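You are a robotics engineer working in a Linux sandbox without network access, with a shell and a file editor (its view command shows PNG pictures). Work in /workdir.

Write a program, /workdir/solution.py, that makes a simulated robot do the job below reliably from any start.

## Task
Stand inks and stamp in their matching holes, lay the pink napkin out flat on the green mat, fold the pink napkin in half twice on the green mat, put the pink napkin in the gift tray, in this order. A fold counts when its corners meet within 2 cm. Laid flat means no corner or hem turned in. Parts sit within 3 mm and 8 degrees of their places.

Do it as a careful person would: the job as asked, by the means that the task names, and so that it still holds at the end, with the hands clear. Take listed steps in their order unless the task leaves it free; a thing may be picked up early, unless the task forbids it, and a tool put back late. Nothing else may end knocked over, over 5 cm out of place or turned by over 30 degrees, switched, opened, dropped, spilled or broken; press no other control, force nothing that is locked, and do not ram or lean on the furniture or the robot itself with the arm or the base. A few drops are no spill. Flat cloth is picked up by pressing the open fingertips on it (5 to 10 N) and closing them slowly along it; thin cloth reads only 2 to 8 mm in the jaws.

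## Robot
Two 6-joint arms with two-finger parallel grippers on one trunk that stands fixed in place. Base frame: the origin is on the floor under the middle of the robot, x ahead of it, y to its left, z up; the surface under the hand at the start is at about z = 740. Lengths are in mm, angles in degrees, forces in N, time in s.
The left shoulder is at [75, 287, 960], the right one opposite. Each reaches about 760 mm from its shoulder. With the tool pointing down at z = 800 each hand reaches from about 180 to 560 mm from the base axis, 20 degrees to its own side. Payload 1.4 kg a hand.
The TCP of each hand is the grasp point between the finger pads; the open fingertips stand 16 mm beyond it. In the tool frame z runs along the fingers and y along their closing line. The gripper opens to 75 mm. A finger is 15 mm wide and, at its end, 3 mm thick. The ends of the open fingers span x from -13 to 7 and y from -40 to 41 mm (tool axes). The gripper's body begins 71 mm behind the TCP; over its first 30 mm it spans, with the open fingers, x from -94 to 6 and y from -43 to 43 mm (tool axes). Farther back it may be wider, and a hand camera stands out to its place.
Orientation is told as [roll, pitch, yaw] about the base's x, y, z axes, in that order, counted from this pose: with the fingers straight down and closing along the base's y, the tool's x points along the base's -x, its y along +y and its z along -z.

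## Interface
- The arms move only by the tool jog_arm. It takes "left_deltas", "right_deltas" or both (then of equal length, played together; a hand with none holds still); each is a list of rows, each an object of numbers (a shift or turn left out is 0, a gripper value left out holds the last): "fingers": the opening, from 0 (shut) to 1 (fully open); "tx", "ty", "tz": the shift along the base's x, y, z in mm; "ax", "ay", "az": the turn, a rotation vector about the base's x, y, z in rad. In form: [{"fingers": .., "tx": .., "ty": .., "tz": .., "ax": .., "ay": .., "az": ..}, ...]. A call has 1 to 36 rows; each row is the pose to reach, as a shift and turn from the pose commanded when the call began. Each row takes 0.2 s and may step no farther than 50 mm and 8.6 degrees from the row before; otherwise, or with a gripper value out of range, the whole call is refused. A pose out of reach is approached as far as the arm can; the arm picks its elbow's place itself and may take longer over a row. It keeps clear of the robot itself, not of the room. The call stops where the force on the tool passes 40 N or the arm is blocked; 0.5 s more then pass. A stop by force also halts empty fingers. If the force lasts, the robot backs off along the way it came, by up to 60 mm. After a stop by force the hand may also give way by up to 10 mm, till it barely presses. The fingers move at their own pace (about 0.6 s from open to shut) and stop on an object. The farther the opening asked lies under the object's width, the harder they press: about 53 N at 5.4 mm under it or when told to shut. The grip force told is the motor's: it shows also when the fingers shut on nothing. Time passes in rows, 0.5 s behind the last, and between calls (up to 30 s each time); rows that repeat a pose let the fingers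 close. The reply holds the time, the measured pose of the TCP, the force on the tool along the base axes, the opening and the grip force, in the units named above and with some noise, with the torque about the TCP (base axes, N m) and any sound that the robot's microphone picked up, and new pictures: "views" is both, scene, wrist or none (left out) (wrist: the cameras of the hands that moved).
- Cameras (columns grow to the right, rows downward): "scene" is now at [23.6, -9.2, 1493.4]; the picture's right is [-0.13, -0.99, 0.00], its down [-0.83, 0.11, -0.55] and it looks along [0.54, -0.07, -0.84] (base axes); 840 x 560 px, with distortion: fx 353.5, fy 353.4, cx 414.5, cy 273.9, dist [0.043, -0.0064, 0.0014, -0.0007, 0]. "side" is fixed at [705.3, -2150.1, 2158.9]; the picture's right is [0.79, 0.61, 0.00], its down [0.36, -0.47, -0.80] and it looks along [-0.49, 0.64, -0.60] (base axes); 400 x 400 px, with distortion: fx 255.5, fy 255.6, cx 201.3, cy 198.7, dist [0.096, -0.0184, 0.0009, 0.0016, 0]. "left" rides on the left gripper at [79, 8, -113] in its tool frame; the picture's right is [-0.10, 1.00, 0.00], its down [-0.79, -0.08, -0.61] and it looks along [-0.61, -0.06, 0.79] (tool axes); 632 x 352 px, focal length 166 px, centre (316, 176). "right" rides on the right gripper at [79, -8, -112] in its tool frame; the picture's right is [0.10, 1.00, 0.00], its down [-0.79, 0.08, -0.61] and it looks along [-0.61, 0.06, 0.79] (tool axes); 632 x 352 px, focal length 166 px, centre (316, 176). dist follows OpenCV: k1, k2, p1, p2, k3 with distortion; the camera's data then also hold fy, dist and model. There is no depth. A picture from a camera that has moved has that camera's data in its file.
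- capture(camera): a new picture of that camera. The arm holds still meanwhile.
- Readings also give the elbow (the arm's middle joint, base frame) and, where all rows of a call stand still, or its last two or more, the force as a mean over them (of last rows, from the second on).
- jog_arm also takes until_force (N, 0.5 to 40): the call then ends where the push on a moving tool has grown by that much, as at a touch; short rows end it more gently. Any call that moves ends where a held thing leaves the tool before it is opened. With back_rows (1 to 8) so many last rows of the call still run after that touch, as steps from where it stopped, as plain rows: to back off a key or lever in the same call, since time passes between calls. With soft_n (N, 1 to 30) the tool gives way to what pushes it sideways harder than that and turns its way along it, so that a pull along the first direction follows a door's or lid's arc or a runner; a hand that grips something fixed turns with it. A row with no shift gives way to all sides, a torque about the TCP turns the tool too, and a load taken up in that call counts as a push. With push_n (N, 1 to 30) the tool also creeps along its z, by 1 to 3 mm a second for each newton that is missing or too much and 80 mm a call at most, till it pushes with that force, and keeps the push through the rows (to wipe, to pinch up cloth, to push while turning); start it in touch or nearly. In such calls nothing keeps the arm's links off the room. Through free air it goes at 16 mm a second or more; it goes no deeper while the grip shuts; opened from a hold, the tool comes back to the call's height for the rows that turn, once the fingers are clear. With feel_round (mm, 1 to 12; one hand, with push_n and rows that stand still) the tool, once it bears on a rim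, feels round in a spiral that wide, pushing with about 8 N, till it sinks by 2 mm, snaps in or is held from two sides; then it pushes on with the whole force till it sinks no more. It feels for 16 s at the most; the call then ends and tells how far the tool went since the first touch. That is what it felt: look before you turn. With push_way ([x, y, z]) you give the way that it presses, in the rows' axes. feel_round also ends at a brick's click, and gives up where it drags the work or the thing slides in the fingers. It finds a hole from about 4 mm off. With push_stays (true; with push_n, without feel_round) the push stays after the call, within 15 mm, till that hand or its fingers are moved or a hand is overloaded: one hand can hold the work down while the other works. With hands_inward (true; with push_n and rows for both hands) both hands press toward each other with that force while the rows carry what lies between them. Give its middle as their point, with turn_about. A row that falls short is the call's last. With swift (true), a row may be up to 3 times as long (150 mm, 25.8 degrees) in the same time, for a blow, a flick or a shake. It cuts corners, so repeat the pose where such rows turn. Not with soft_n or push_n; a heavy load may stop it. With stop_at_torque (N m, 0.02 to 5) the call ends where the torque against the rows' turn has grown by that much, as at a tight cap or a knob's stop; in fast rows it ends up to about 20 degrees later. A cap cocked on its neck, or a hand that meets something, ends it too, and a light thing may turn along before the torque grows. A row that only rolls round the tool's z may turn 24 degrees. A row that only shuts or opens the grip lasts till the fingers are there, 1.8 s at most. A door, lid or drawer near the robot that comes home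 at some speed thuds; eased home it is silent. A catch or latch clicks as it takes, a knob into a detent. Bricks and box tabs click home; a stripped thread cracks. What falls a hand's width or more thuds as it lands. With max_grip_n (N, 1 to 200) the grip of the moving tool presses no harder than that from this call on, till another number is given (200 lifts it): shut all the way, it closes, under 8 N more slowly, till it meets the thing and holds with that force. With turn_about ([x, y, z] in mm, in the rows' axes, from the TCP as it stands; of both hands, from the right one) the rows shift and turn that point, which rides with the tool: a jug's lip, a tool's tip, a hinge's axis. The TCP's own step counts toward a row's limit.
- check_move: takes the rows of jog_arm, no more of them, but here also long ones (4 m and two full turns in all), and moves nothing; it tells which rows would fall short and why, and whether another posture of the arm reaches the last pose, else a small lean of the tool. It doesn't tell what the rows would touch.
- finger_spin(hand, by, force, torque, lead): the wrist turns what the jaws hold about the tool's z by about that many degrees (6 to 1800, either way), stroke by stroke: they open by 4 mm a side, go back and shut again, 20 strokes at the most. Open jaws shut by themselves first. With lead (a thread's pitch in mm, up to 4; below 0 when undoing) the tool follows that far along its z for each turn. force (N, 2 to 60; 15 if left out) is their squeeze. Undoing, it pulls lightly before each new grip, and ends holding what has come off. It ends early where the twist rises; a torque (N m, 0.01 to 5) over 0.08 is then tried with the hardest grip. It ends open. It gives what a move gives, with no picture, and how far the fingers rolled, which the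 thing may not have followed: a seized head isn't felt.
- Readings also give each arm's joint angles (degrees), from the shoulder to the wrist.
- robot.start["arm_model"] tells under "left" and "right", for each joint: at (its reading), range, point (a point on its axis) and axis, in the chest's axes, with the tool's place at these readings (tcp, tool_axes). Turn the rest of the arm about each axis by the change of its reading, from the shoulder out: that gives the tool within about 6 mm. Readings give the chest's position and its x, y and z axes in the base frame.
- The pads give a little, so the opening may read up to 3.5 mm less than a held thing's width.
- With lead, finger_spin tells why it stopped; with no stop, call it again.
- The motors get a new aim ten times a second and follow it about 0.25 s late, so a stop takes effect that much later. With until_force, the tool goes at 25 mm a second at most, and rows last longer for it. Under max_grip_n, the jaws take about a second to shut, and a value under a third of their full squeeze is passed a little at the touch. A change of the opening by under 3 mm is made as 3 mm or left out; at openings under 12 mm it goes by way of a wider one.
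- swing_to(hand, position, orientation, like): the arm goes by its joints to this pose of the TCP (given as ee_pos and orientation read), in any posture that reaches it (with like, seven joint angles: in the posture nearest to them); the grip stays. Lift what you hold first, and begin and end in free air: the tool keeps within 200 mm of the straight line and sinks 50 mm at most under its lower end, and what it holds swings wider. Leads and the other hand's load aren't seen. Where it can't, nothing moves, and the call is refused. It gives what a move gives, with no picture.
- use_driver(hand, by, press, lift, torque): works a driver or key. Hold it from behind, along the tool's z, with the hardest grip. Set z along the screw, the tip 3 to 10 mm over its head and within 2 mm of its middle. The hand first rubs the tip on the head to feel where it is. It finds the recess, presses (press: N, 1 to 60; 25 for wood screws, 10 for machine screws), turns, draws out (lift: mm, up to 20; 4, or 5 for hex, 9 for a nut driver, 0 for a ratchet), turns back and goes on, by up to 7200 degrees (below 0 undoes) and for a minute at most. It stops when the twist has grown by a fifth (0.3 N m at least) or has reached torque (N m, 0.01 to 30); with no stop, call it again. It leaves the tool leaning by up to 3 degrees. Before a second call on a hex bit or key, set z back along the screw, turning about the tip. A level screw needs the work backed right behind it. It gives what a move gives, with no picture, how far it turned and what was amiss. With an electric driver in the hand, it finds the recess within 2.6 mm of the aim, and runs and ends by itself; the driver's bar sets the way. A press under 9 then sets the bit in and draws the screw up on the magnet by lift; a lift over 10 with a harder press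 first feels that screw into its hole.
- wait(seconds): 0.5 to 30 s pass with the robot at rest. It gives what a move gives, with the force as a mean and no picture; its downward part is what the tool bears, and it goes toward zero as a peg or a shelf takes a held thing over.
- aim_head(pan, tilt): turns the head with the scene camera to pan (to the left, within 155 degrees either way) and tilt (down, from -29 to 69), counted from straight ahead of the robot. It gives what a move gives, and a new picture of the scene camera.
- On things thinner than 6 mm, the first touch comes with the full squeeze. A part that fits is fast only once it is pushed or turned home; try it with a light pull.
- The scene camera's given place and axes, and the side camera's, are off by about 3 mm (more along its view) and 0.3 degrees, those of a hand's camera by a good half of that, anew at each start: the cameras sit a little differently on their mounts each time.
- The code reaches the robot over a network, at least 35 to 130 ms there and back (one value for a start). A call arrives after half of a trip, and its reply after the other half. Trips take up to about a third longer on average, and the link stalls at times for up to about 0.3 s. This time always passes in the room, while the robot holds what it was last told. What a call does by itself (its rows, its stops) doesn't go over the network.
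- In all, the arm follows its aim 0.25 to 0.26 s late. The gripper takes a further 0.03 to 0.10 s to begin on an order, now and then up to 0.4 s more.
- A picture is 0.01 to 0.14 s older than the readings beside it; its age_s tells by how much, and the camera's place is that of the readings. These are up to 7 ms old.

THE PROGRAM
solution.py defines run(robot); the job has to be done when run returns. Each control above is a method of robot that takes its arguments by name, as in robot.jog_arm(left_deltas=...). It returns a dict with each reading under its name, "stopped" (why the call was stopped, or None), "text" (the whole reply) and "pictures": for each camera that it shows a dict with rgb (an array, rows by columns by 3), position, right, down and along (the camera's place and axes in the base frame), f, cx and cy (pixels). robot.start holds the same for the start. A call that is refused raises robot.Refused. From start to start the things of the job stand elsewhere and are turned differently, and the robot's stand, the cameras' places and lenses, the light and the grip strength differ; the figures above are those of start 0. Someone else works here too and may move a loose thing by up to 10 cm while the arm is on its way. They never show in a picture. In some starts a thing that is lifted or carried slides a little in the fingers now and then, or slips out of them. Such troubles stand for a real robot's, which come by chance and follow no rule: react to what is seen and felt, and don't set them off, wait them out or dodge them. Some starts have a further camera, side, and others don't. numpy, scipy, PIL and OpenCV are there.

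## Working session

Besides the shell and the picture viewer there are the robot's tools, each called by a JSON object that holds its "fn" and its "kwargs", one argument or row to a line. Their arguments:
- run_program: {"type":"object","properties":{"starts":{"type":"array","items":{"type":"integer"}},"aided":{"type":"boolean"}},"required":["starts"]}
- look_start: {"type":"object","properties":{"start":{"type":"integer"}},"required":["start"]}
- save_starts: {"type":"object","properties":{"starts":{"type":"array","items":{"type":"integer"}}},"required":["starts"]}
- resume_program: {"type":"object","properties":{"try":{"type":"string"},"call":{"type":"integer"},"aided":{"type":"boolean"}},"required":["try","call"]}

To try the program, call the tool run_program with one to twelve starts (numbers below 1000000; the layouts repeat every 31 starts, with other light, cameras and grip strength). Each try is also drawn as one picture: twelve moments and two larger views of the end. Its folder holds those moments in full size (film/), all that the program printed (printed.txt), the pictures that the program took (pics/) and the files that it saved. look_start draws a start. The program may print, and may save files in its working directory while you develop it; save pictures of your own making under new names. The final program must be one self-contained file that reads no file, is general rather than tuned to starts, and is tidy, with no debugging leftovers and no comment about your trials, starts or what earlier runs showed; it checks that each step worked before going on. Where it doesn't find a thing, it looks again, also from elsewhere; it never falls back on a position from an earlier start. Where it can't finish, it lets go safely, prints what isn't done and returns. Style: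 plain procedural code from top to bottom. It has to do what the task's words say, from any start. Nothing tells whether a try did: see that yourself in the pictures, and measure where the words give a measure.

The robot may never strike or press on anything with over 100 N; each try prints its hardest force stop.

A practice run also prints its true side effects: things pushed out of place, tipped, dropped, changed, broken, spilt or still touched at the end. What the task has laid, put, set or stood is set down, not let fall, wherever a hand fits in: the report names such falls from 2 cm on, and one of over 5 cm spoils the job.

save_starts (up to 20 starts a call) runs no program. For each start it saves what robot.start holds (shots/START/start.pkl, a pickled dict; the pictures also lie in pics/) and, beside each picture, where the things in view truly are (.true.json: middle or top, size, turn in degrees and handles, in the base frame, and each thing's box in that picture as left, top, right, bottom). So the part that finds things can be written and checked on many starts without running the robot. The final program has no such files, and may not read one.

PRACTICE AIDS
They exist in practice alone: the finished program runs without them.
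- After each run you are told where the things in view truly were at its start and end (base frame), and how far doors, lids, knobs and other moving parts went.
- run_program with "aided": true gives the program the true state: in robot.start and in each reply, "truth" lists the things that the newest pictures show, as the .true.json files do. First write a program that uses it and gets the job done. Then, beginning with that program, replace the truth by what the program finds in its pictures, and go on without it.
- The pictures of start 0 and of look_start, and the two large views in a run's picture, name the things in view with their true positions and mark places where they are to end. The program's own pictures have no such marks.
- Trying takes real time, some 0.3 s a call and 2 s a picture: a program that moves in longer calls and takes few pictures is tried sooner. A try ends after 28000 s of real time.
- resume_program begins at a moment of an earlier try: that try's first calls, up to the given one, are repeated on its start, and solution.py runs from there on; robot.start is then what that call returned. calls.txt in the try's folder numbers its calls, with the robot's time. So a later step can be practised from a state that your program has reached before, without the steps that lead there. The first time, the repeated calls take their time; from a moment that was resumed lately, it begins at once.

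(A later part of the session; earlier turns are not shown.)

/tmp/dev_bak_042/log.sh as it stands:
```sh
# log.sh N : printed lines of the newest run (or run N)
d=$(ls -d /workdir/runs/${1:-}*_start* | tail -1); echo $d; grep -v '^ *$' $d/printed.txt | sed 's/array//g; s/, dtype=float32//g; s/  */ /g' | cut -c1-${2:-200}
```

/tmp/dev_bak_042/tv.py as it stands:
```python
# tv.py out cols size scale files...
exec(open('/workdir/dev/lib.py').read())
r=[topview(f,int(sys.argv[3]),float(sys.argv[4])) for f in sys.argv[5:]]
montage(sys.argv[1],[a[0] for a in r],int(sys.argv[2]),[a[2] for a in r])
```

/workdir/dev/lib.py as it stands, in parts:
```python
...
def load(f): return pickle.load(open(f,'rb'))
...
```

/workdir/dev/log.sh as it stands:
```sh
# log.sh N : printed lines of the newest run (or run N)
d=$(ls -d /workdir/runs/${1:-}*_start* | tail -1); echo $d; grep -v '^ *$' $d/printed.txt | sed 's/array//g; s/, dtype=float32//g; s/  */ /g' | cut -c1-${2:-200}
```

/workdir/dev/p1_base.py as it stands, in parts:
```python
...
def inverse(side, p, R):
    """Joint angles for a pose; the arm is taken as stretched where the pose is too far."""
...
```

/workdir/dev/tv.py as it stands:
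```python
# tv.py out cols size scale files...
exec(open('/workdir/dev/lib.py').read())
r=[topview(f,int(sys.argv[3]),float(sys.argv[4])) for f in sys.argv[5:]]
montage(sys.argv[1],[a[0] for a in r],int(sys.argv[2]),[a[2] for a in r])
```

```bash
cd /workdir; cat dev/pk.py dev/lib.py; cat dev/p2_see.py; ls runs/070_start19/p2[5-9]* ; python3 - <<'E'
import pickle,glob
for f in sorted(glob.glob('/workdir/runs/070_start19/p[234]*_head_survey.pkl')):
    pic,T,H,W,mat=pickle.load(open(f,'rb'));print(f[-22:],T.get('blue ink bottle'))
E
```

```text
# pk.py out cols scale crop files...   montage of kept pictures
import sys,pickle,cv2,numpy as np
out,cols,sc=sys.argv[1],int(sys.argv[2]),float(sys.argv[3])
crop=None if sys.argv[4]=='-' else list(map(int,sys.argv[4].split(',')))
ims=[]
for f in sys.argv[5:]:
    pic=pickle.load(open(f,'rb'))[0];im=pic['rgb'][:,:,::-1]
    if 'side' in pic:
        if crop: im=im[crop[1]:crop[3],crop[0]:crop[2]]
        s=sc
    else:
        im=im[90:430,200:660];s=sc*((crop[3]-crop[1]) if crop else 352)/340
    im=cv2.resize(im,None,fx=s,fy=s,interpolation=cv2.INTER_CUBIC if s>1 else cv2.INTER_AREA)
    cv2.putText(im,f.split('/')[-1][:-4],(4,14),0,0.5,(0,255,255),1);ims.append(im)
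H=max(i.shape[0] for i in ims);W=max(i.shape[1] for i in ims)
M=np.zeros(((len(ims)+cols-1)//cols*H,cols*W,3),np.uint8)
for k,i in enumerate(ims): M[k//cols*H:k//cols*H+i.shape[0],k%cols*W:k%cols*W+i.shape[1]]=i
cv2.imwrite(out,M)
import glob,pickle,json,sys,time
exec(''.join(open(f).read() for f in sorted(glob.glob('/workdir/dev/p[0-9]_*.py'))))
np.set_printoptions(precision=1,suppress=True,linewidth=200)
def load(f): return pickle.load(open(f,'rb'))
def montage(out,ims,cols,names=None):
    H=max(i.shape[0] for i in ims);W=max(i.shape[1] for i in ims)
    M=np.zeros(((len(ims)+cols-1)//cols*H,cols*W,3),np.uint8)
    for k,i in enumerate(ims):
        i=np.ascontiguousarray(np.clip(i,0,255).astype(np.uint8))
        if i.ndim==2: i=np.dstack([i]*3)
        if names: cv2.putText(i,str(names[k]),(4,14),0,0.45,(255,255,0),1)
        M[k//cols*H:k//cols*H+i.shape[0],k%cols*W:k%cols*W+i.shape[1]]=i
    cv2.imwrite(out,M[:,:,::-1])
def ortho(pic,frame,u,v,z):
    U,V=np.meshgrid(u,v)
    uv=project(pic,from_frame(frame,np.stack([U,V],-1),z)).astype(np.float32)
    return cv2.remap(pic['rgb'],uv[...,0],uv[...,1],cv2.INTER_CUBIC)

def say(*a): print(*a)
def keep(S,pic,tag=''): return pic
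def naplog(tag): pass
def topview(f,size=400,scale=1.6,centre=None):
    pic,T,H,W,mat=load(f);off=mat[:2]-T['green mat_top']['top'][:2]
    line=pic.get('line');c=(line.min(0)+line.max(0))/2 if centre is None and line is not None else (mat[:2] if centre is None else centre)
    u=(size/2-np.arange(size))*scale;U,V=np.meshgrid(u,u,indexing='ij')
    uv=project(pic,from_frame(np.r_[c,0],np.stack([U,V],-1),744)).astype(np.float32)
    im=cv2.remap(pic['rgb'],uv[...,0],uv[...,1],cv2.INTER_CUBIC)
    px=lambda p:np.int32(np.round((size/2-(np.asarray(p)[...,:2]-c)/scale)[...,::-1]))
    if line is not None:
        for p in px(line[::4]): cv2.circle(im,tuple(map(int,p)),0,(0,0,255),-1)
    for k,p in enumerate(T['pink napkin']['own_corners']):
        q=tuple(map(int,px(np.array(p[:2])+off)));cv2.circle(im,q,3,(255,255,0),1);cv2.putText(im,str(k),(q[0]+4,q[1]-4),0,0.4,(255,255,0),1)
    return im,px,f.split('/')[-2][4:]+' '+f.split('/')[-1][:-4].replace('_head','')+' %.2f'%T['pink napkin']['lies_open']


# ---------------------------------------------------------------- finding the inks, the stamp and the tray

# Hue (degrees), its spread and the saturation of each colour, with the table taken as white.
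COLOURS = {'blue': (-133, 25, 0.45), 'red': (-3, 13, 0.45), 'yellow': (46, 9, 0.55), 'green': (126, 27, 0.28),
           'brown': (29, 12, 0.42), 'pink': (-32, 24, 0.13)}
# The parts' shapes as (radius, height) from the foot up: sides and ends of the coloured outline, arcs that show as
# edges (1: the far half, -1: the near half), heights of solid colour and of the label, and (height, width) to grip at.
INK = {'radius': 13, 'sides': [(13, 5), (13, 31), (13, 34), (13, 37), (10, 50), (10, 53), (10, 56)],
       'ends': [(10, 58, 1), (13, 1.5, -1)], 'arcs': [(13, 9.4, -1), (13, 28.2, -1), (10, 58, -1)],
       'solid': (33, 42, 50), 'label': (15, 22), 'grips': ((28, 26), (44, 20))}
STAMP = {'radius': 15, 'sides': [(15, 6), (15, 11), (15, 16), (15, 21), (7.7, 33), (12, 47), (12, 50)],
         'ends': [(11, 53, 1), (15, 3, -1)], 'arcs': [(15, 22, -1)],
         'solid': (10, 20, 32), 'label': (), 'grips': ((32, 23), (40, 23))}
PARTS = {'blue': INK, 'red': INK, 'yellow': INK, 'green': INK, 'brown': STAMP}
# The tray in its own frame: outer half size, the holes with their rings' outer radii, and the free floor.
TRAY_HALF = np.array([105.0, 140.0])
HOLES = {'blue': (-80.3, -106.3), 'red': (-41.2, -106.3), 'yellow': (-2.0, -106.3), 'green': (37.1, -106.3),
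         'brown': (78.3, -106.3)}
RINGS = {'blue': 18.7, 'red': 18.7, 'yellow': 18.7, 'green': 18.7, 'brown': 20.7}
FLOOR_MIDDLE = np.array([0.0, 31.0])
FLOOR_HALF = np.array([101.0, 105.0])
STRIP_Z = 763.0
FLOOR_Z = 745.0
RIM_Z = 768.0


def likeness(pic, *colours):
    """For each pixel, from 0 to 1, how much it has one of these colours."""
    hue, saturation, value = cv2.split(cv2.cvtColor(np.float32(smooth(pic, 0.7) / pic['white']), cv2.COLOR_RGB2HSV))
    return np.max([np.exp(-(wrap(hue - middle) / spread) ** 4) * np.minimum(saturation * value / (value + 0.05) / full, 1)
                   for middle, spread, full in map(COLOURS.get, colours)], 0)


def edge_pixels(pic, sides, arcs, feet, axes, step):
    """Pixels just inside and just outside of a part's edges, for each of these feet and axes."""
    view = feet + 30 * axes - pic['position']
    aside = unit(np.cross(axes, view))
    upward = unit(np.cross(view, aside))
    ahead = np.cross(aside, axes)
    ahead *= np.sign((ahead * upward).sum(1))[:, None]
    marks = [(way * r, 0, h, way, 0) for r, h in sides for way in (-1, 1)]
    marks += [(r * np.cos(a), way * r * np.sin(a), h, np.cos(a), way * np.sin(a))
              for r, h, way in arcs for a in np.radians([30, 50, 70, 90, 110, 130, 150])]
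    marks = np.array(marks)
    points = feet[:, None] + marks[:, :3] @ np.stack([aside, ahead, axes], 1)
    outward = step * np.linalg.norm(view, axis=1)[:, None, None] / pic['f'] * (marks[:, 3:] @ np.stack([aside, upward], 1))
    return project(pic, points - outward), project(pic, points + outward)


def part_scores(pic, image, shape, feet, axes):
    """How well a part, with its foot and axis at each of these places, fits the image of its colour."""
    inside, outside = edge_pixels(pic, shape['sides'], shape['ends'], feet, axes, 1.4)
    solid = sample(image, project(pic, feet[:, None] + axes[:, None] * np.array(shape['solid'])[:, None]))
    score = (sample(image, inside) - sample(image, outside)).mean(1) * solid.mean(1)
    facing = unit(np.cross(np.cross(axes, pic['position'] - feet), axes))
    for h in shape['label']:
        score *= 1 - 0.3 * sample(image, project(pic, feet + h * axes + shape['radius'] * facing))
    return score * in_picture(pic, project(pic, feet + 30 * axes))


def fit_part(pic, shape, foot, axis, free):
    """Sets a part's foot and axis exactly on the edges in the picture; free: rows of (shift, change of the axis)."""
    image = np.log(smooth(pic, 0.6) + 25)
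    for size, reach in ((1.0, 6), (0.5, 2), (0.25, 2)):
        steps = size * grid(*[range(-reach, reach + 1)] * len(free)) @ np.array(free, float)
        feet, axes = foot + steps[:, :3], unit(axis + steps[:, 3:])
        inside, outside = edge_pixels(pic, shape['sides'], shape['ends'] + shape['arcs'], feet, axes, 0.8)
        scores = np.sqrt(np.linalg.norm(sample(image, inside) - sample(image, outside), axis=-1) + 0.02).mean(1)
        foot, axis = feet[scores.argmax()], axes[scores.argmax()]
    return foot, axis, scores.max()


def best_places(scores, places, apart, count):
    """The best scores, with their places, that lie some way apart."""
    found, scores = [], scores.copy()
    while len(found) < count and len(scores) and scores.max() > 0.08:
        found.append((scores.max(), places[scores.argmax()]))
        scores[np.linalg.norm(places[:, :2] - found[-1][1][:2], axis=1) < apart] = 0
    return found


def standing_parts(pic, colour, low, high, z=TABLE_Z + 1):
    """Scores and foot points of the likeliest places, within a box, where this part stands."""
    image, shape = likeness(pic, colour), PARTS[colour]
    feet = grid(np.arange(low[0], high[0], 2.5), np.arange(low[1], high[1], 2.5), [z])
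    feet = feet[sample(image, project(pic, feet + UP * shape['solid'][1])) > 0.4]
    found = []
    for _, foot in best_places(part_scores(pic, image, shape, feet, np.tile(UP, (len(feet), 1))), feet, 20, 4):
        near = foot + grid(np.arange(-3, 3.1, 0.4), np.arange(-3, 3.1, 0.4), [0])
        scores = part_scores(pic, image, shape, near, np.tile(UP, (len(near), 1)))
        found.append((scores.max(), near[scores > 0.97 * scores.max()].mean(0)))
    return sorted(found, key=lambda entry: -entry[0])


def circle(middle, radius, count):
    turns = np.linspace(0, 2 * np.pi, count, endpoint=False)
    return np.asarray(middle, float) + radius * np.c_[np.cos(turns), np.sin(turns)]


def tray_scores(pic, images, frames):
    """How well the tray fits the picture in each of these frames: rings on a white strip, and a brown floor."""
    def seen(image, points, z):
        c, s = np.cos(frames[:, 2:]), np.sin(frames[:, 2:])
        x, y = frames[:, :1] + c * points[:, 0] - s * points[:, 1], frames[:, 1:2] + s * points[:, 0] + c * points[:, 1]
        return sample(image, project(pic, np.stack([x, y, np.full_like(x, z)], -1))).mean(1)

    rings = np.mean([seen(images[colour], circle(hole, RINGS[colour] - 2.3, 12), STRIP_Z) for colour, hole in HOLES.items()], 0)
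    strip = seen(images['any'], grid(np.linspace(-90, 90, 9), [-131, -81]), STRIP_Z)
    floor = seen(images['brown'], grid([-85, 0, 85], [-50, 30, 120]), STRIP_Z - 10)
    return rings * (1 - strip) * (0.5 + 0.5 * floor)


def find_tray(pic, low, high):
    """The tray's frame, with its middle looked for within a box, or None."""
    images = {colour: likeness(pic, colour) for colour in HOLES}
    images['any'] = np.max(list(images.values()), 0)
    middles = grid(np.arange(low[0] - 130, high[0] + 130, 5), np.arange(low[1] - 130, high[1] + 130, 5), [STRIP_Z])
    frames = []
    for colour in ('blue', 'red', 'yellow'):
        near = middles[sample(cv2.dilate(images[colour], square(9)), project(pic, middles)) > 0.3]
        ring = np.c_[circle((0, 0), 16, 12), np.zeros(12)]
        for _, middle in best_places(sample(images[colour], project(pic, near[:, None] + ring)).mean(1), near, 8, 8):
            frames += [np.r_[from_frame(np.r_[middle[:2], turn], -np.array(HOLES[colour]), 0)[:2], turn]
                       for turn in np.radians(np.arange(0, 360, 3))]
    if not frames:
        return None
    frames = np.array(frames)
    for size in (3, 1.5, 0.7):
        best = frames[tray_scores(pic, images, frames).argmax()]
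        strip = from_frame(best, [0, -106], 0)[:2]
        frames = np.array([np.r_[from_frame(np.r_[strip + size * v[:2], best[2] + size * v[2] / 120], [0, 106], 0)[:2],
                                 best[2] + size * v[2] / 120] for v in grid(*[range(-2, 3)] * 3)])
    scores = tray_scores(pic, images, frames)
    return frames[scores.argmax()] if scores.max() > 0.25 else None


def place_by_tray(pic, tray, filled):
    """The picture with its camera placed by those parts of the rings that the filled holes leave in view, or None."""
    light = (smooth(pic, 0.6) / pic['white']).min(2)
    to_white = np.array([way for way in circle((0, 0), 1, 48) if abs(way[1]) > 0.35] * len(HOLES))
    count = len(to_white) // len(HOLES)
    marks = np.repeat(list(HOLES.values()), count, 0) + np.repeat(list(RINGS.values()), count)[:, None] * to_white
    sight = (to_frame(tray, pic['position']) - marks) / (pic['position'][2] - STRIP_Z)
    in_view = np.ones(len(marks), bool)
    for colour, height in itertools.product(filled, range(8, 41, 8)):
        in_view &= np.linalg.norm(marks + height * sight - HOLES[colour], axis=1) > 16.5
    marks, to_white, seen = marks[in_view], to_white[in_view], pic
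    for reach in (6, 3, 1.5):
        offsets = np.arange(-reach - 1, reach + 1.01, 0.25)
        scans = project(seen, from_frame(tray, marks[:, None] + to_white[:, None] * offsets[:, None], STRIP_Z))
        profiles = sample(light, scans)
        rise = profiles[:, 8:] - profiles[:, :-8]
        weights = np.maximum(rise - 0.7 * rise.max(1, keepdims=True), 0) + 1e-9
        found = (weights[..., None] * scans[:, 4:-4]).sum(1) / weights.sum(1)[:, None]
        good = in_picture(pic, scans).all(1) & (rise.max(1) > 0.2 * profiles.max(1)) & (profiles.max(1) > 0.2)
        if good.sum() < 20:
            return None

        def errors(v):
            off = to_frame(tray, on_plane(nudged(pic, v), found[good], STRIP_Z)) - marks[good]
            return np.r_[softened((off * to_white[good]).sum(1) - v[6], 0.15 * reach), v / [8, 8, 3, 0.7, 0.7, 2, 0.3] * 0.5]

        fit = least_squares(errors, np.zeros(7))
        seen = nudged(pic, fit.x)
    return seen if np.sum(np.abs(fit.fun[:-7]) < 0.3) > max(20, 0.6 * good.sum()) else None
runs/070_start19/p256_right_blue.pkl
runs/070_start19/p260_right_held.pkl
runs/070_start19/p266_head_survey.pkl
runs/070_start19/p268_left_blue.pkl
runs/070_start19/p274_left_blue.pkl
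runs/070_start19/p280_head_survey.pkl
runs/070_start19/p282_left_blue.pkl
runs/070_start19/p289_left_blue.pkl
runs/070_start19/p297_head_survey.pkl
runs/070_start19/p299_left_blue.pkl
9/p212_head_survey.pkl {'name': 'blue ink bottle', 'centre': [349.0, -399.0, 769.0], 'size': [26.0, 26.0, 58.0], 'yaw': -121.0, 'tilt': 0, 'foot_top_z': [740.0, 798.0]}
9/p247_head_survey.pkl {'name': 'blue ink bottle', 'centre': [349.0, -399.0, 769.0], 'size': [26.0, 26.0, 58.0], 'yaw': -121.0, 'tilt': 0, 'foot_top_z': [740.0, 798.0]}
9/p266_head_survey.pkl {'name': 'blue ink bottle', 'centre': [331.0, -184.0, 755.0], 'size': [26.0, 26.0, 58.0], 'yaw': 53.0, 'tilt': 90, 'foot_top_z': [738.0, 772.0]}
9/p280_head_survey.pkl {'name': 'blue ink bottle', 'centre': [331.0, -184.0, 755.0], 'size': [26.0, 26.0, 58.0], 'yaw': 53.0, 'tilt': 90, 'foot_top_z': [738.0, 772.0]}
9/p297_head_survey.pkl {'name': 'blue ink bottle', 'centre': [331.0, -184.0, 755.0], 'size': [26.0, 26.0, 58.0], 'yaw': 53.0, 'tilt': 90, 'foot_top_z': [738.0, 772.0]}
9/p313_head_survey.pkl {'name': 'blue ink bottle', 'centre': [331.0, -184.0, 755.0], 'size': [26.0, 26.0, 58.0], 'yaw': 53.0, 'tilt': 90, 'foot_top_z': [738.0, 772.0]}
9/p331_head_survey.pkl {'name': 'blue ink bottle', 'centre': [331.0, -184.0, 755.0], 'size': [26.0, 26.0, 58.0], 'yaw': 53.0, 'tilt': 90, 'foot_top_z': [738.0, 772.0]}
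9/p343_head_survey.pkl {'name': 'blue ink bottle', 'centre': [331.0, -184.0, 755.0], 'size': [26.0, 26.0, 58.0], 'yaw': 53.0, 'tilt': 90, 'foot_top_z': [738.0, 772.0]}
9/p361_head_survey.pkl {'name': 'blue ink bottle', 'centre': [331.0, -184.0, 755.0], 'size': [26.0, 26.0, 58.0], 'yaw': 53.0, 'tilt': 90, 'foot_top_z': [738.0, 772.0]}
9/p373_head_survey.pkl {'name': 'blue ink bottle', 'centre': [331.0, -184.0, 755.0], 'size': [26.0, 26.0, 58.0], 'yaw': 53.0, 'tilt': 90, 'foot_top_z': [738.0, 772.0]}
9/p391_head_survey.pkl {'name': 'blue ink bottle', 'centre': [331.0, -184.0, 755.0], 'size': [26.0, 26.0, 58.0], 'yaw': 53.0, 'tilt': 90, 'foot_top_z': [738.0, 772.0]}
```

```bash
cd /workdir; grep -l "left the tool" runs/*/printed.txt | wc -l; for d in runs/*_start*; do awk -v d=$d '/carry at/{c=1;next} /left the tool/{if(c)print d": "$0} {c=0}' $d/printed.txt; done | cut -c1-150; for d in runs/*_start*; do n=$(grep -c "carry at" $d/printed.txt); [ $n -gt 0 ] && echo -n "$(basename $d):$n "; done
```

```text
43
runs/070_start19: stopped: stopped in row 10 (right hand): the held thing left the tool; the commanded pose is now the measured one
013_start12:1 013_start3:2 014_start12:4 014_start3:2 016_start12:2 016_start3:2 017_start12:10 017_start3:10 023_start0:10 023_start10:10 023_start14:10 023_start4:4 023_start7:1 024_start11:10 024_start16:10 024_start2:10 024_start4:10 024_start5:14 024_start7:10 053_start0:10 053_start1:10 053_start12:10 053_start17:8 053_start18:10 053_start19:20 053_start5:10 053_start8:12 070_start0:10 070_start1:10 070_start12:10 070_start16:10 070_start17:10 070_start18:10 070_start19:9 070_start3:10 070_start4:10 070_start5:10 070_start8:10 070_start9:10 
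```

```bash
cd /workdir; cat dev/exp52.py; sh dev/log.sh 081 330 | head -60; python3 dev/tv.py /tmp/a.png 4 380 1.2 runs/081*/p*_head_*.pkl
```

```text
def run(robot):
    try:
        S=revive(robot,411)
        line=state(S,'a')
        for force in (1.5,4):
            C=four_corners(line);say(C)
            T=C[3]+C[1]-C[2];d=unit(T-line.mean(0));k=((line-T)@d).argmax();gap=np.linalg.norm(line-T,axis=1).min();d=unit(T-line[np.linalg.norm(line-T,axis=1).argmin()])
            stroke(S,line,T-d*(2*gap+5),T+d*5,force)
            line=state(S,'stroke%d'%force)
            if roughness(line)<12: break
    except Exception: print(traceback.format_exc())
    print(' \n'*1100)
/workdir/runs/081_start5
[415 631s r5] a open 0.91 top 767.0 [[250, -93, 749], [240, 219, 744], [540, 231, 744], [498, 17, 747]] 
[415 631s r5] STATE a area 0.925 rough 26.4 depth [-2. -3. -6. 52.] z [7. 2. 2. 5.]
[415 631s r5] [[ 555.1 -36. ]
 [ 539.8 237.8]
 [ 238.3 215.4]
 [ 252.1 -112.3]]
[415 631s r5] stroke [478.6 24.3] [556.4 -94.1] (np.float64(5.8743563533974825), 'right', 'left', {'right': (([478.6, 24.3]), np.float64(33.3062540864613), np.float64(36.0), np.float64(-20.0)), 'left': (([368.8, 191.5]), np.float64(-19.367700974709926), 3)})
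[425 648s r24] stroked 0.25 [-4. 12.3 2.3] [5.4, 9.7, -1.1] [[261, -90, 749], [239, 208, 744], [535, 223, 745], [507, 6, 755]]
[426 650s r28] stroked 0.5 [-4. 14. 1.8] [5.6, 8.0, -0.8] [[266, -87, 749], [240, 204, 744], [535, 216, 746], [517, -19, 758]]
[427 651s r32] stroked 0.75 [-9.5 33.4 1.8] [0.4, 9.1, 2.4] [[280, -85, 749], [240, 196, 744], [535, 206, 747], [530, -29, 758]]
[428 653s r36] stroked 1 [-2.4 18.6 1. ] [-8.3, -2.3, 5.3] [[284, -90, 749], [240, 194, 744], [539, 205, 745], [546, -63, 756]]
[431 658s r44] stroke1 open 0.87 top 767.0 [[283, -97, 749], [248, 192, 744], [545, 205, 745], [553, -68, 767]] 
[431 658s r44] STATE stroke1 area 0.890 rough 34.3 depth [-3. -3. -7. 14.] z [ 7. 2. 3. 25.]
[431 658s r44] [[588.1 -97.3]
 [535.8 204.4]
 [251.3 203.5]
 [291.3 -95.6]]
[431 658s r44] stroke [542. -72.4] [579.9 -97.5] (np.float64(-7.865654603355375), 'right', 'left', {'right': (([542. , -72.4]), np.float64(56.517150844205936), np.float64(0.0), np.float64(-30.0)), 'left': (([291.8, 93.1]), np.float64(-41.75168958431207), 3)})
[441 675s r65] stroked 0.25 [-10.9 5.6 -2.4] [-13.3, -6.7, 8.5] [[283, -97, 749], [248, 192, 744], [545, 205, 745], [546, -64, 757]]
[442 676s r67] stroked 0.5 [-8.2 6.9 -2.2] [-13.8, -6.9, 7.8] [[291, -112, 749], [257, 193, 744], [547, 203, 745], [558, -69, 757]]
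[443 677s r69] stroked 0.75 [-9.6 9.9 -1.8] [-15.4, -6.4, 7.8] [[299, -116, 749], [263, 193, 744], [548, 201, 745], [565, -71, 756]]
[444 678s r71] stroked 1 [-8.4 12.5 -1.8] [-12.7, -4.0, 7.8] [[311, -114, 749], [268, 192, 744], [549, 199, 745], [576, -74, 757]]
[447 684s r79] stroke4 open 0.87 top 762.0 [[299, -106, 749], [267, 195, 744], [550, 199, 745], [587, -95, 754]] 
[447 684s r79] STATE stroke4 area 0.890 rough 34.5 depth [-2. -2. -7. -3.] z [ 7. 2. 3. 12.]
```

View /tmp/a.png

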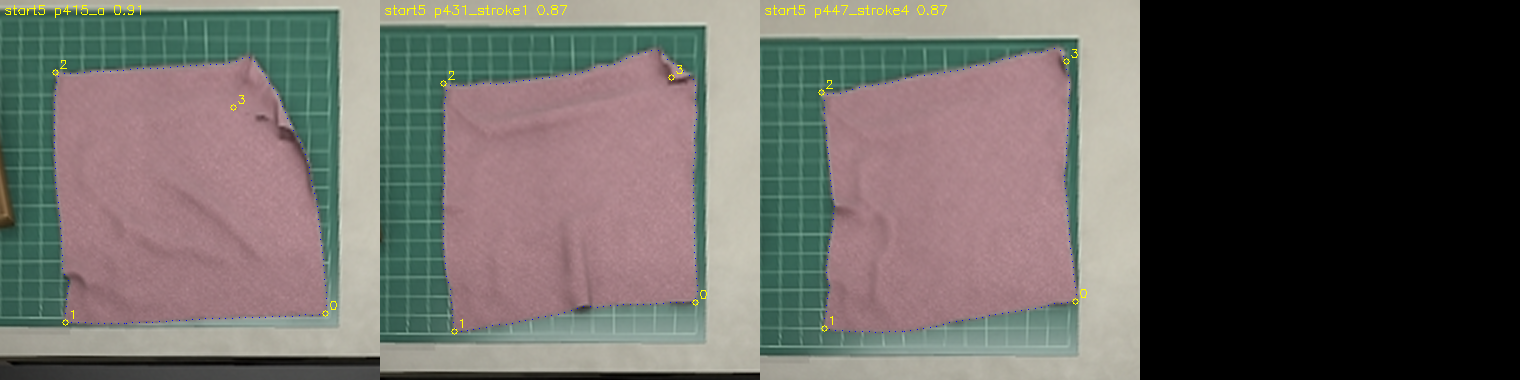

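```bash
cd /workdir; for s in 8 9 19 1 17; do echo == $s; grep -v '^ *$' runs/070_start$s/printed.txt | sed 's/array//g; s/  */ /g' | grep -B2 -A1 "NOTE" | grep -v "open 0\.\|^--" | cut -c1-260 | head -24; done
```

```text
== 8
[496 790s r1263] shoulder [436.6 -81.6] 131 165 129 21 44
NOTE 497 ['left hand out of reach, approached as far as the arm can: row 13 (row 13: the arm would meet the other arm; short by 32.0 mm and 4.0 degrees)']
NOTE 499 ['left hand out of reach, approached as far as the arm can: row 1 (row 1: the arm would meet the other arm; short by 3.0 mm and 1.0 degrees)']
[502 799s r1288] shoulder [436.4 -81.7] 131 165 130 20 43
NOTE 503 ['left hand out of reach, approached as far as the arm can: row 13 (row 13: the arm would meet the other arm; short by 14.0 mm and 1.0 degrees)']
NOTE 505 ['left hand out of reach, approached as far as the arm can: row 1 (row 1: the arm would meet the other arm; short by 15.0 mm and 1.0 degrees)']
NOTE 512 ["right hand out of reach, approached as far as the arm can: row 1 (row 1: the arm can't take that pose from this posture; short by 8.0 mm and 3.0 degrees)"]
[734 1224s r2039] pinched [[5, -2, -2, 4], [19, 17, 17, 18]] [1 2 2 1] [2.2, 26.1]
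[736 1227s r2049] pulled [[27, -14, -15, 26], [29, 19, 17, 27]] [1 2 2 1] [2.2, 26.1]
NOTE 737 ["left hand out of reach, approached as far as the arm can: row 9 (row 9: the arm would meet the robot's body; short by 5.0 mm and 1.0 degrees)"]
[738 1230s r2062] rolled [[33, -19, -20, 29], [29, 27, 25, 28]] [1 2 2 1] [2.1, 26.1]
[747 1243s r2103] taken, end 130.9 [[33, -28, -28, 29], [29, 23, 22, 28]] [1 3 3 1] [2.1, 3.0]
NOTE 748 ["left hand out of reach, approached as far as the arm can: row 3 (row 3: the arm would meet the robot's body; short by 11.0 mm and 1.0 degrees)"]
NOTE 753 ["left hand out of reach, approached as far as the arm can: row 1 (row 1: the arm would meet the robot's body; short by 10.0 mm and 1.0 degrees)"]
NOTE 756 ["left hand out of reach, approached as far as the arm can: row 1 (row 1: the arm would meet the robot's body; short by 34.0 mm and 5.0 degrees)"]
NOTE 759 ["left hand out of reach, approached as far as the arm can: row 1 (row 1: the arm would meet the robot's body; short by 19.0 mm and 4.0 degrees)"]
[762 1255s r2143] JUDGE fold2 [229 243 13 2 241 231] rect [167 255] area 158 sides [149 117 744 865] [[121, 111, 118, 120], [-114, 115, 127, -116]] [1 3 2 1]
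[762 1255s r2143] checkpoint folded762
NOTE 763 ["left hand out of reach, approached as far as the arm can: row 1 (row 1: the arm would meet the robot's body; short by 34.0 mm and 5.0 degrees)"]
NOTE 766 ["left hand out of reach, approached as far as the arm can: row 1 (row 1: the arm would meet the robot's body; short by 21.0 mm and 5.0 degrees)"]
[769 1260s r2159] RESULT fold2 [ 2 229 13 243 241 231] edge 232 area 0.256 rough inf
[781 1289s r2254] pinch [('r', [326, -78, 54, 3])] [[[-5, 1]], [[0, 0]]] [0.0]
NOTE 782 ["left hand out of reach, approached as far as the arm can: row 1 (row 1: the arm would meet the robot's body; short by 34.0 mm and 5.0 degrees)"]
NOTE 784 ["left hand out of reach, approached as far as the arm can: row 1 (row 1: the arm would meet the robot's body; short by 23.0 mm and 5.0 degrees)"]
== 9
[348 517s r606] kite [ 370. -303.2 1.6] 320.86012368756593
NOTE 353 ['right hand out of reach, approached as far as the arm can: row 3 (row 3: the arm would meet the other arm; short by 5.0 mm and 0.0 degrees)']
refused: it found no way there; nothing moved
NOTE 355 ['left hand out of reach, approached as far as the arm can: row 2 (row 2: the arm would meet the other arm; short by 34.0 mm and 5.0 degrees)']
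[413 637s r925] shoulder [ 394.7 -118. ] 120 204 89 23 22
NOTE 414 ['left hand out of reach, approached as far as the arm can: row 13 (row 13: the arm would meet the other arm; short by 14.0 mm and 1.0 degrees)']
[417 645s r948] shoulder [ 394.4 -117.8] 120 205 90 23 21
NOTE 418 ['left hand out of reach, approached as far as the arm can: row 13 (row 13: the arm would meet the other arm; short by 26.0 mm and 1.0 degrees)']
[438 692s r1050] kite [ 370. -303.2 1.6] 326.68951030778544
NOTE 442 ['right hand out of reach, approached as far as the arm can: row 15 (row 15: joint 4 at its end (1 is at the shoulder); short by 23.0 mm and 2.0 degrees)']
[508 818s r1447] shoulder [505.9 -88.4] 124 48 107 24 99
NOTE 509 ['left hand out of reach, approached as far as the arm can: row 13 (row 13: the arm would meet the other arm; short by 32.0 mm and 2.0 degrees)']
NOTE 511 ['left hand out of reach, approached as far as the arm can: row 1 (row 1: the arm would meet the other arm; short by 12.0 mm and 3.0 degrees)']
[519 835s r1488] RESULT open [205 151 174 229 306 98] edge 196 area 0.434 rough inf
NOTE 520 ['right hand out of reach, approached as far as the arm can: row 14 (row 14: joint 4 at its end (1 is at the shoulder); short by 30.0 mm and 1.0 degrees)']
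[608 1012s r1903] before brush [[498, 131, 1045], [504, -130, 1032], [538, -191, 819], [545, 94, 761]]
NOTE 612 ["left hand out of reach, approached as far as the arm can: row 3 (row 3: the arm would meet the robot's body; short by 13.0 mm and 2.0 degrees)", "right hand out of reach, approached as far as the arm can: row 3 (row 3: the arm would meet the robot's
NOTE 615 ["left hand out of reach, approached as far as the arm can: row 3 (row 3: the arm would meet the robot's body; short by 6.0 mm and 0.0 degrees)"]
[820 1396s r2729] before brush [[543, 148, 804], [532, -142, 798], [509, -126, 1056], [502, 132, 1045]]
NOTE 824 ["left hand out of reach, approached as far as the arm can: row 3 (row 3: the arm would meet the robot's body; short by 16.0 mm and 2.0 degrees)", "right hand out of reach, approached as far as the arm can: row 3 (row 3: the arm would meet the robot's
NOTE 827 ["left hand out of reach, approached as far as the arm can: row 4 (row 4: the arm would meet the robot's body; short by 5.0 mm and 0.0 degrees)"]
[884 1508s r2893] before brush [[542, 180, 796], [534, -121, 756], [501, -118, 1050], [505, 131, 1038]]
NOTE 888 ["left hand out of reach, approached as far as the arm can: row 2 (row 2: the arm would meet the robot's body; short by 5.0 mm and 0.0 degrees)"]
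NOTE 891 ["left hand out of reach, approached as far as the arm can: row 3 (row 3: the arm would meet the robot's body; short by 7.0 mm and 1.0 degrees)"]
== 19
[426 652s r723] kite [ 375. -296.9 1.6] 285.949491253133
NOTE 431 ['right hand out of reach, approached as far as the arm can: row 4 (row 4: the arm would meet the other arm; short by 29.0 mm and 5.0 degrees)']
refused: it found no way there; nothing moved
NOTE 433 ['left hand out of reach, approached as far as the arm can: row 2 (row 2: the arm would meet the other arm; short by 33.0 mm and 6.0 degrees)']
refused: it found no way there; nothing moved
[452 700s r844] kite [ 375. -296.9 1.6] 266.4803356742571
NOTE 454 ['heard: thud']
stopped: stopped in row 3 (right hand): the held thing left the tool; the commanded pose is now the measured one
[531 849s r1270] RESULT open [215 113 216 67 149 281] edge 152 area 0.334 rough inf
NOTE 532 ["right hand out of reach, approached as far as the arm can: row 17 (row 17: the arm can't take that pose from this posture; short by 20.0 mm and 1.0 degrees)"]
[545 890s r1348] shoulder [269.3 -19.8] 292 44 119 17 23
[563 917s r1425] pinch [('l', [302, -10, -57, 3])] [[[6, 16]], [[3, 8]], [[2, 3]], [[2, 1]]] [0.0]
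NOTE 564 ["left hand out of reach, approached as far as the arm can: row 8 (row 8: the arm can't take that pose from this posture; short by 7.0 mm and 1.0 degrees)"]
stopped: stopped in row 1 (left hand): the force on the tool passed its limit at 40 N (the readings are from after the stop); the commanded pose is now the measured one
NOTE 633 ["right hand out of reach, approached as far as the arm can: row 1 (row 1: the arm can't take that pose from this posture; short by 9.0 mm and 3.0 degrees)"]
[725 1211s r2255] before brush [[490, 36, 993], [504, -176, 1021], [513, -240, 802], [514, 50, 765]]
NOTE 728 ["left hand out of reach, approached as far as the arm can: row 23 (row 23: the arm would meet the robot's body; short by 15.0 mm and 1.0 degrees)"]
[838 1427s r2598] pinched [[-2, 0, 0, -2], [17, 25, 26, 18]] [7 1 3 9] [2.0, 25.8]
[840 1430s r2608] pulled [[-8, 11, 11, -8], [20, 38, 39, 21]] [7 1 2 9] [2.0, 25.8]
NOTE 841 ["left hand out of reach, approached as far as the arm can: row 9 (row 9: the arm would meet the robot's body; short by 23.0 mm and 3.0 degrees)"]
[842 1433s r2620] rolled [[-12, 11, 11, -12], [42, 38, 38, 44]] [7 1 2 9] [2.0, 25.8]
[951 1649s r3108] before brush [[546, 22, 803], [546, -229, 826], [500, -202, 1033], [514, 37, 1022]]
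NOTE 955 ["left hand out of reach, approached as far as the arm can: row 3 (row 3: the arm would meet the robot's body; short by 15.0 mm and 1.0 degrees)", "right hand out of reach, approached as far as the arm can: row 3 (row 3: the arm would meet the robot's
[1024 1793s r3349] before brush [[565, 35, 794], [547, -209, 788], [502, -209, 1038], [506, 51, 1030]]
== 1
[581 930s r1845] shoulder [329.7 -93.1] 207 75 162 13 47
[581 930s r1845] shoulder [ 267.3 -155. ] 133 123 104 17 54
NOTE 582 ['left hand out of reach, approached as far as the arm can: row 14 (row 14: joint 4 at its end (1 is at the shoulder); short by 23.0 mm and 1.0 degrees)']
[925 1577s r3173] shoulder [431.8 -87.1] 124 169 125 20 44
NOTE 926 ['left hand out of reach, approached as far as the arm can: row 13 (row 13: the arm would meet the other arm; short by 7.0 mm and 0.0 degrees)']
[929 1585s r3195] shoulder [430.3 -85.9] 127 170 122 21 43
NOTE 930 ['left hand out of reach, approached as far as the arm can: row 16 (row 16: the arm would meet the other arm; short by 15.0 mm and 1.0 degrees)', 'the left forearm leant on something, up to 6 N']
NOTE 932 ['left hand out of reach, approached as far as the arm can: row 1 (row 1: the arm would meet the other arm; short by 9.0 mm and 1.0 degrees)']
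refused: it found no way there; nothing moved
[1008 1718s r3606] shoulder [ 392. -108.6] 194 146 98 20 23
NOTE 1009 ['left hand out of reach, approached as far as the arm can: row 13 (row 13: the arm would meet the other arm; short by 34.0 mm and 2.0 degrees)']
NOTE 1011 ['left hand out of reach, approached as far as the arm can: row 1 (row 1: the arm would meet the other arm; short by 8.0 mm and 1.0 degrees)']
== 17
[470 792s r1446] shoulder [370.2 -47.9] 112 246 87 19 2
NOTE 471 ['left hand out of reach, approached as far as the arm can: row 12 (row 12: the arm would meet the other arm; short by 4.0 mm and 0.0 degrees)']
[474 800s r1471] shoulder [371.5 -49. ] 112 246 86 19 4
NOTE 475 ['left hand out of reach, approached as far as the arm can: row 12 (row 12: the arm would meet the other arm; short by 4.0 mm and 0.0 degrees)']
NOTE 477 ['left hand out of reach, approached as far as the arm can: row 1 (row 1: the arm would meet the other arm; short by 4.0 mm and 1.0 degrees)']
[758 1343s r2761] pinch [('l', [413, 135, -7, 3]), ('r', [386, -101, -7, 3])] [[[-2, 1], [-3, 0]]] [1.8, 1.6]
[759 1346s r2773] before brush [[586, 172, 797], [514, 158, 1026], [512, -98, 1064], [546, -94, 796]]
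NOTE 760 ['right hand out of reach, approached as far as the arm can: row 12 (row 12: the arm is stretched; short by 10.0 mm and 1.0 degrees)']
```

```bash
cd /workdir; cat runs/070_start*/printed.txt | grep "^stopped" | sed 's/[0-9]\+/N/g' | cut -c1-140 | sort | uniq -c | sort -rn; for s in 0 1 3 4 5 8 17; do grep -v '^ *$' runs/070_start$s/printed.txt | sed 's/array//g; s/  */ /g' | grep -B1 "^stopped.*force" | grep -v "^--" | cut -c1-170 | head -8; done
```

```text
     32 stopped: stopped in row N (left hand): the held thing left the tool; the commanded pose is now the measured one
     26 stopped: stopped in row N (right hand): the held thing left the tool; the commanded pose is now the measured one
     11 stopped: stopped in row N (left hand): the force on the tool passed its limit at N N (the readings are from after the stop); the commanded p
      3 stopped: stopped in row N (right hand): the force on the tool passed its limit at N N (the readings are from after the stop); the commanded 
      2 stopped: stopped in row N (right hand): the arm was blocked; the commanded pose is now the measured one
TimeoutError: dev limit
stopped: stopped in row 8 (left hand): the force on the tool passed its limit at 46 N (the readings are from after the stop); the commanded pose is now the measured one
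stopped: stopped in row 8 (left hand): the force on the tool passed its limit at 42 N (the readings are from after the stop); the commanded pose is now the measured one
[621 1031s r1780] spread -1.0 [642.1 -24.9 3.1] 107.25775623987772
stopped: stopped in row 3 (right hand): the force on the tool passed its limit at 40 N (the readings are from after the stop); the commanded pose is now the measured one
[712 1257s r2554] shoulder [429.8 18.1] 208 177 91 19 0
stopped: stopped in row 4 (left hand): the force on the tool passed its limit at 40 N (the readings are from after the stop); the commanded pose is now the measured one
TimeoutError: dev limit
stopped: stopped in row 12 (left hand): the force on the tool passed its limit at 47 N (the readings are from after the stop); the commanded pose is now the measured one
stopped: stopped in row 7 (left hand): the force on the tool passed its limit at 46 N (the readings are from after the stop); the commanded pose is now the measured one
```

```bash
cd /workdir; sed -n '745,790p' runs/070_start8/calls.txt | cut -c1-230; grep -v '^ *$' runs/070_start8/printed.txt | sed 's/array//g; s/  */ /g' | sed -n '/^\[769 /,/^\[830 /p' | cut -c1-200 | head -30; python3 - <<'E'
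exec(open('/workdir/dev/lib.py').read())
for f in sorted(glob.glob('runs/070_start8/p7[4-9]*head*'))+sorted(glob.glob('runs/070_start8/p8[0-3]?_head*')):
    pic,T,H,W,mat=load(f);print(f,H['left'][0],np.degrees(inverse('left',*H['left'])))
E
```

```text
745 1239.4 s jog_arm
746 1242.4 s jog_arm
747 1243.1 s jog_arm
748 1244.3 s jog_arm
749 1245.0 s swing_to
750 1245.8 s swing_to
751 1246.8 s jog_arm
752 1248.5 s jog_arm
753 1249.2 s jog_arm
754 1250.0 s swing_to
755 1250.8 s swing_to
756 1251.6 s jog_arm
757 1252.3 s swing_to
758 1253.1 s swing_to
759 1253.8 s jog_arm
760 1254.6 s swing_to
761 1255.4 s swing_to
762 1255.4 s capture
763 1256.2 s jog_arm
764 1257.0 s swing_to
765 1257.7 s swing_to
766 1258.5 s jog_arm
767 1259.2 s swing_to
768 1260.0 s swing_to
769 1260.1 s capture
770 1263.8 s jog_arm
771 1264.8 s jog_arm
772 1265.9 s jog_arm
773 1266.9 s jog_arm
774 1267.8 s jog_arm
775 1268.8 s jog_arm
776 1270.3 s jog_arm
777 1271.7 s jog_arm
778 1272.6 s jog_arm
779 1274.2 s jog_arm
780 1287.3 s jog_arm
781 1288.9 s jog_arm
782 1289.7 s jog_arm
783 1290.4 s swing_to
784 1291.2 s jog_arm
785 1291.9 s swing_to
786 1293.0 s jog_arm
787 1294.4 s jog_arm
788 1295.5 s jog_arm
789 1296.3 s jog_arm
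790 1297.1 s swing_to
[769 1260s r2159] fold2 open 0.41 top 782.0 [[453, -94, 743], [443, 135, 745], [450, 147, 744], [452, -96, 743]] 
[769 1260s r2159] RESULT fold2 [ 2 229 13 243 241 231] edge 232 area 0.256 rough inf
[781 1289s r2254] pinch [('r', [326, -78, 54, 3])] [[[-5, 1]], [[0, 0]]] [0.0]
NOTE 782 ["left hand out of reach, approached as far as the arm can: row 1 (row 1: the arm would meet the robot's body; short by 34.0 mm and 5.0 degrees)"]
NOTE 784 ["left hand out of reach, approached as far as the arm can: row 1 (row 1: the arm would meet the robot's body; short by 23.0 mm and 5.0 degrees)"]
NOTE 789 ["left hand out of reach, approached as far as the arm can: row 1 (row 1: the arm would meet the robot's body; short by 34.0 mm and 5.0 degrees)"]
NOTE 792 ["left hand out of reach, approached as far as the arm can: row 1 (row 1: the arm would meet the robot's body; short by 38.0 mm and 8.0 degrees)"]
[795 1300s r2291] open open 0.42 top 778.0 [[436, -111, 743], [443, 135, 745], [450, 147, 744], [440, -107, 743]] 
[795 1300s r2291] RESULT open [ 5 246 13 254 258 242] edge 214 area 0.228 rough inf
[801 1311s r2327] pinch [('r', [324, -75, 39, 3])] [[[-2, 0]]] [1.6]
[803 1317s r2348] up run 490 wider 0 open 0.1 top 1147.0 [[409, 145, 1060], [418, 240, 851], [409, 237, 832], [411, 158, 1024]] 
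NOTE 805 ["left hand out of reach, approached as far as the arm can: row 1 (row 1: the arm would meet the robot's body; short by 33.0 mm and 6.0 degrees)"]
NOTE 807 ["left hand out of reach, approached as far as the arm can: row 1 (row 1: the arm would meet the robot's body; short by 20.0 mm and 4.0 degrees)"]
[809 1326s r2378] kite open 0.3 top 776.0 [[347, -224, 745], [448, -13, 753], [440, 19, 743], [351, -210, 743]] 
[809 1326s r2378] kite [ 425. -295.6 1.6] 317.0147815339621
NOTE 810 ["left hand out of reach, approached as far as the arm can: row 1 (row 1: the arm would meet the robot's body; short by 31.0 mm and 5.0 degrees)"]
NOTE 812 ["left hand out of reach, approached as far as the arm can: row 1 (row 1: the arm would meet the robot's body; short by 20.0 mm and 4.0 degrees)"]
[823 1355s r2457] pinch [('r', [445, -11, 40, 3])] [[[0, -1]]] [2.2]
[825 1360s r2473] up run 490 wider 0 open 0.1 top 1162.0 [[398, 254, 883], [416, 198, 1154], [408, 222, 1162], [392, 260, 878]] 
NOTE 827 ["left hand out of reach, approached as far as the arm can: row 1 (row 1: the arm would meet the robot's body; short by 31.0 mm and 5.0 degrees)"]
refused: it found no way there; nothing moved
NOTE 829 ["left hand out of reach, approached as far as the arm can: row 1 (row 1: the arm would meet the robot's body; short by 22.0 mm and 5.0 degrees)"]
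refused: it found no way there; nothing moved
[831 1368s r2501] kite open 0.27 top 790.0 [[463, -64, 753], [424, -296, 764], [439, -277, 752], [369, -64, 743]] 
[831 1368s r2501] kite [ 425. -295.6 1.6] 242.5199688015989
[831 1368s r2501] shoulder [436.5 -70.7] 221 43 186 19 68
[831 1368s r2501] shoulder [376.6 -63.5] 213 103 94 21 27
NOTE 832 ["left hand out of reach, approached as far as the arm can: row 1 (row 1: the arm would meet the robot's body; short by 34.0 mm and 5.0 degrees)"]
refused: it found no way there; nothing moved
NOTE 834 ["left hand out of reach, approached as far as the arm can: row 1 (row 1: the arm would meet the robot's body; short by 34.0 mm and 5.0 degrees)"]
runs/070_start8/p762_head_fold2.pkl [308.5  40.  766.6] [ -27.6   34.1   55.2 -130.9  -31.6   48.2]
runs/070_start8/p769_head_fold2.pkl [308.5  40.  766.6] [ -27.6   34.1   55.2 -130.9  -31.6   48.2]
runs/070_start8/p795_head_open.pkl [308.6  40.1 766.7] [ -27.6   34.1   55.2 -130.9  -31.6   48.2]
runs/070_start8/p809_head_kite.pkl [310.   38.8 768.5] [ -27.6   34.1   55.2 -131.6  -31.9   48.3]
runs/070_start8/p831_head_kite.pkl [307.7  40.1 767.4] [ -27.5   33.9   55.2 -130.6  -32.    48.2]
```

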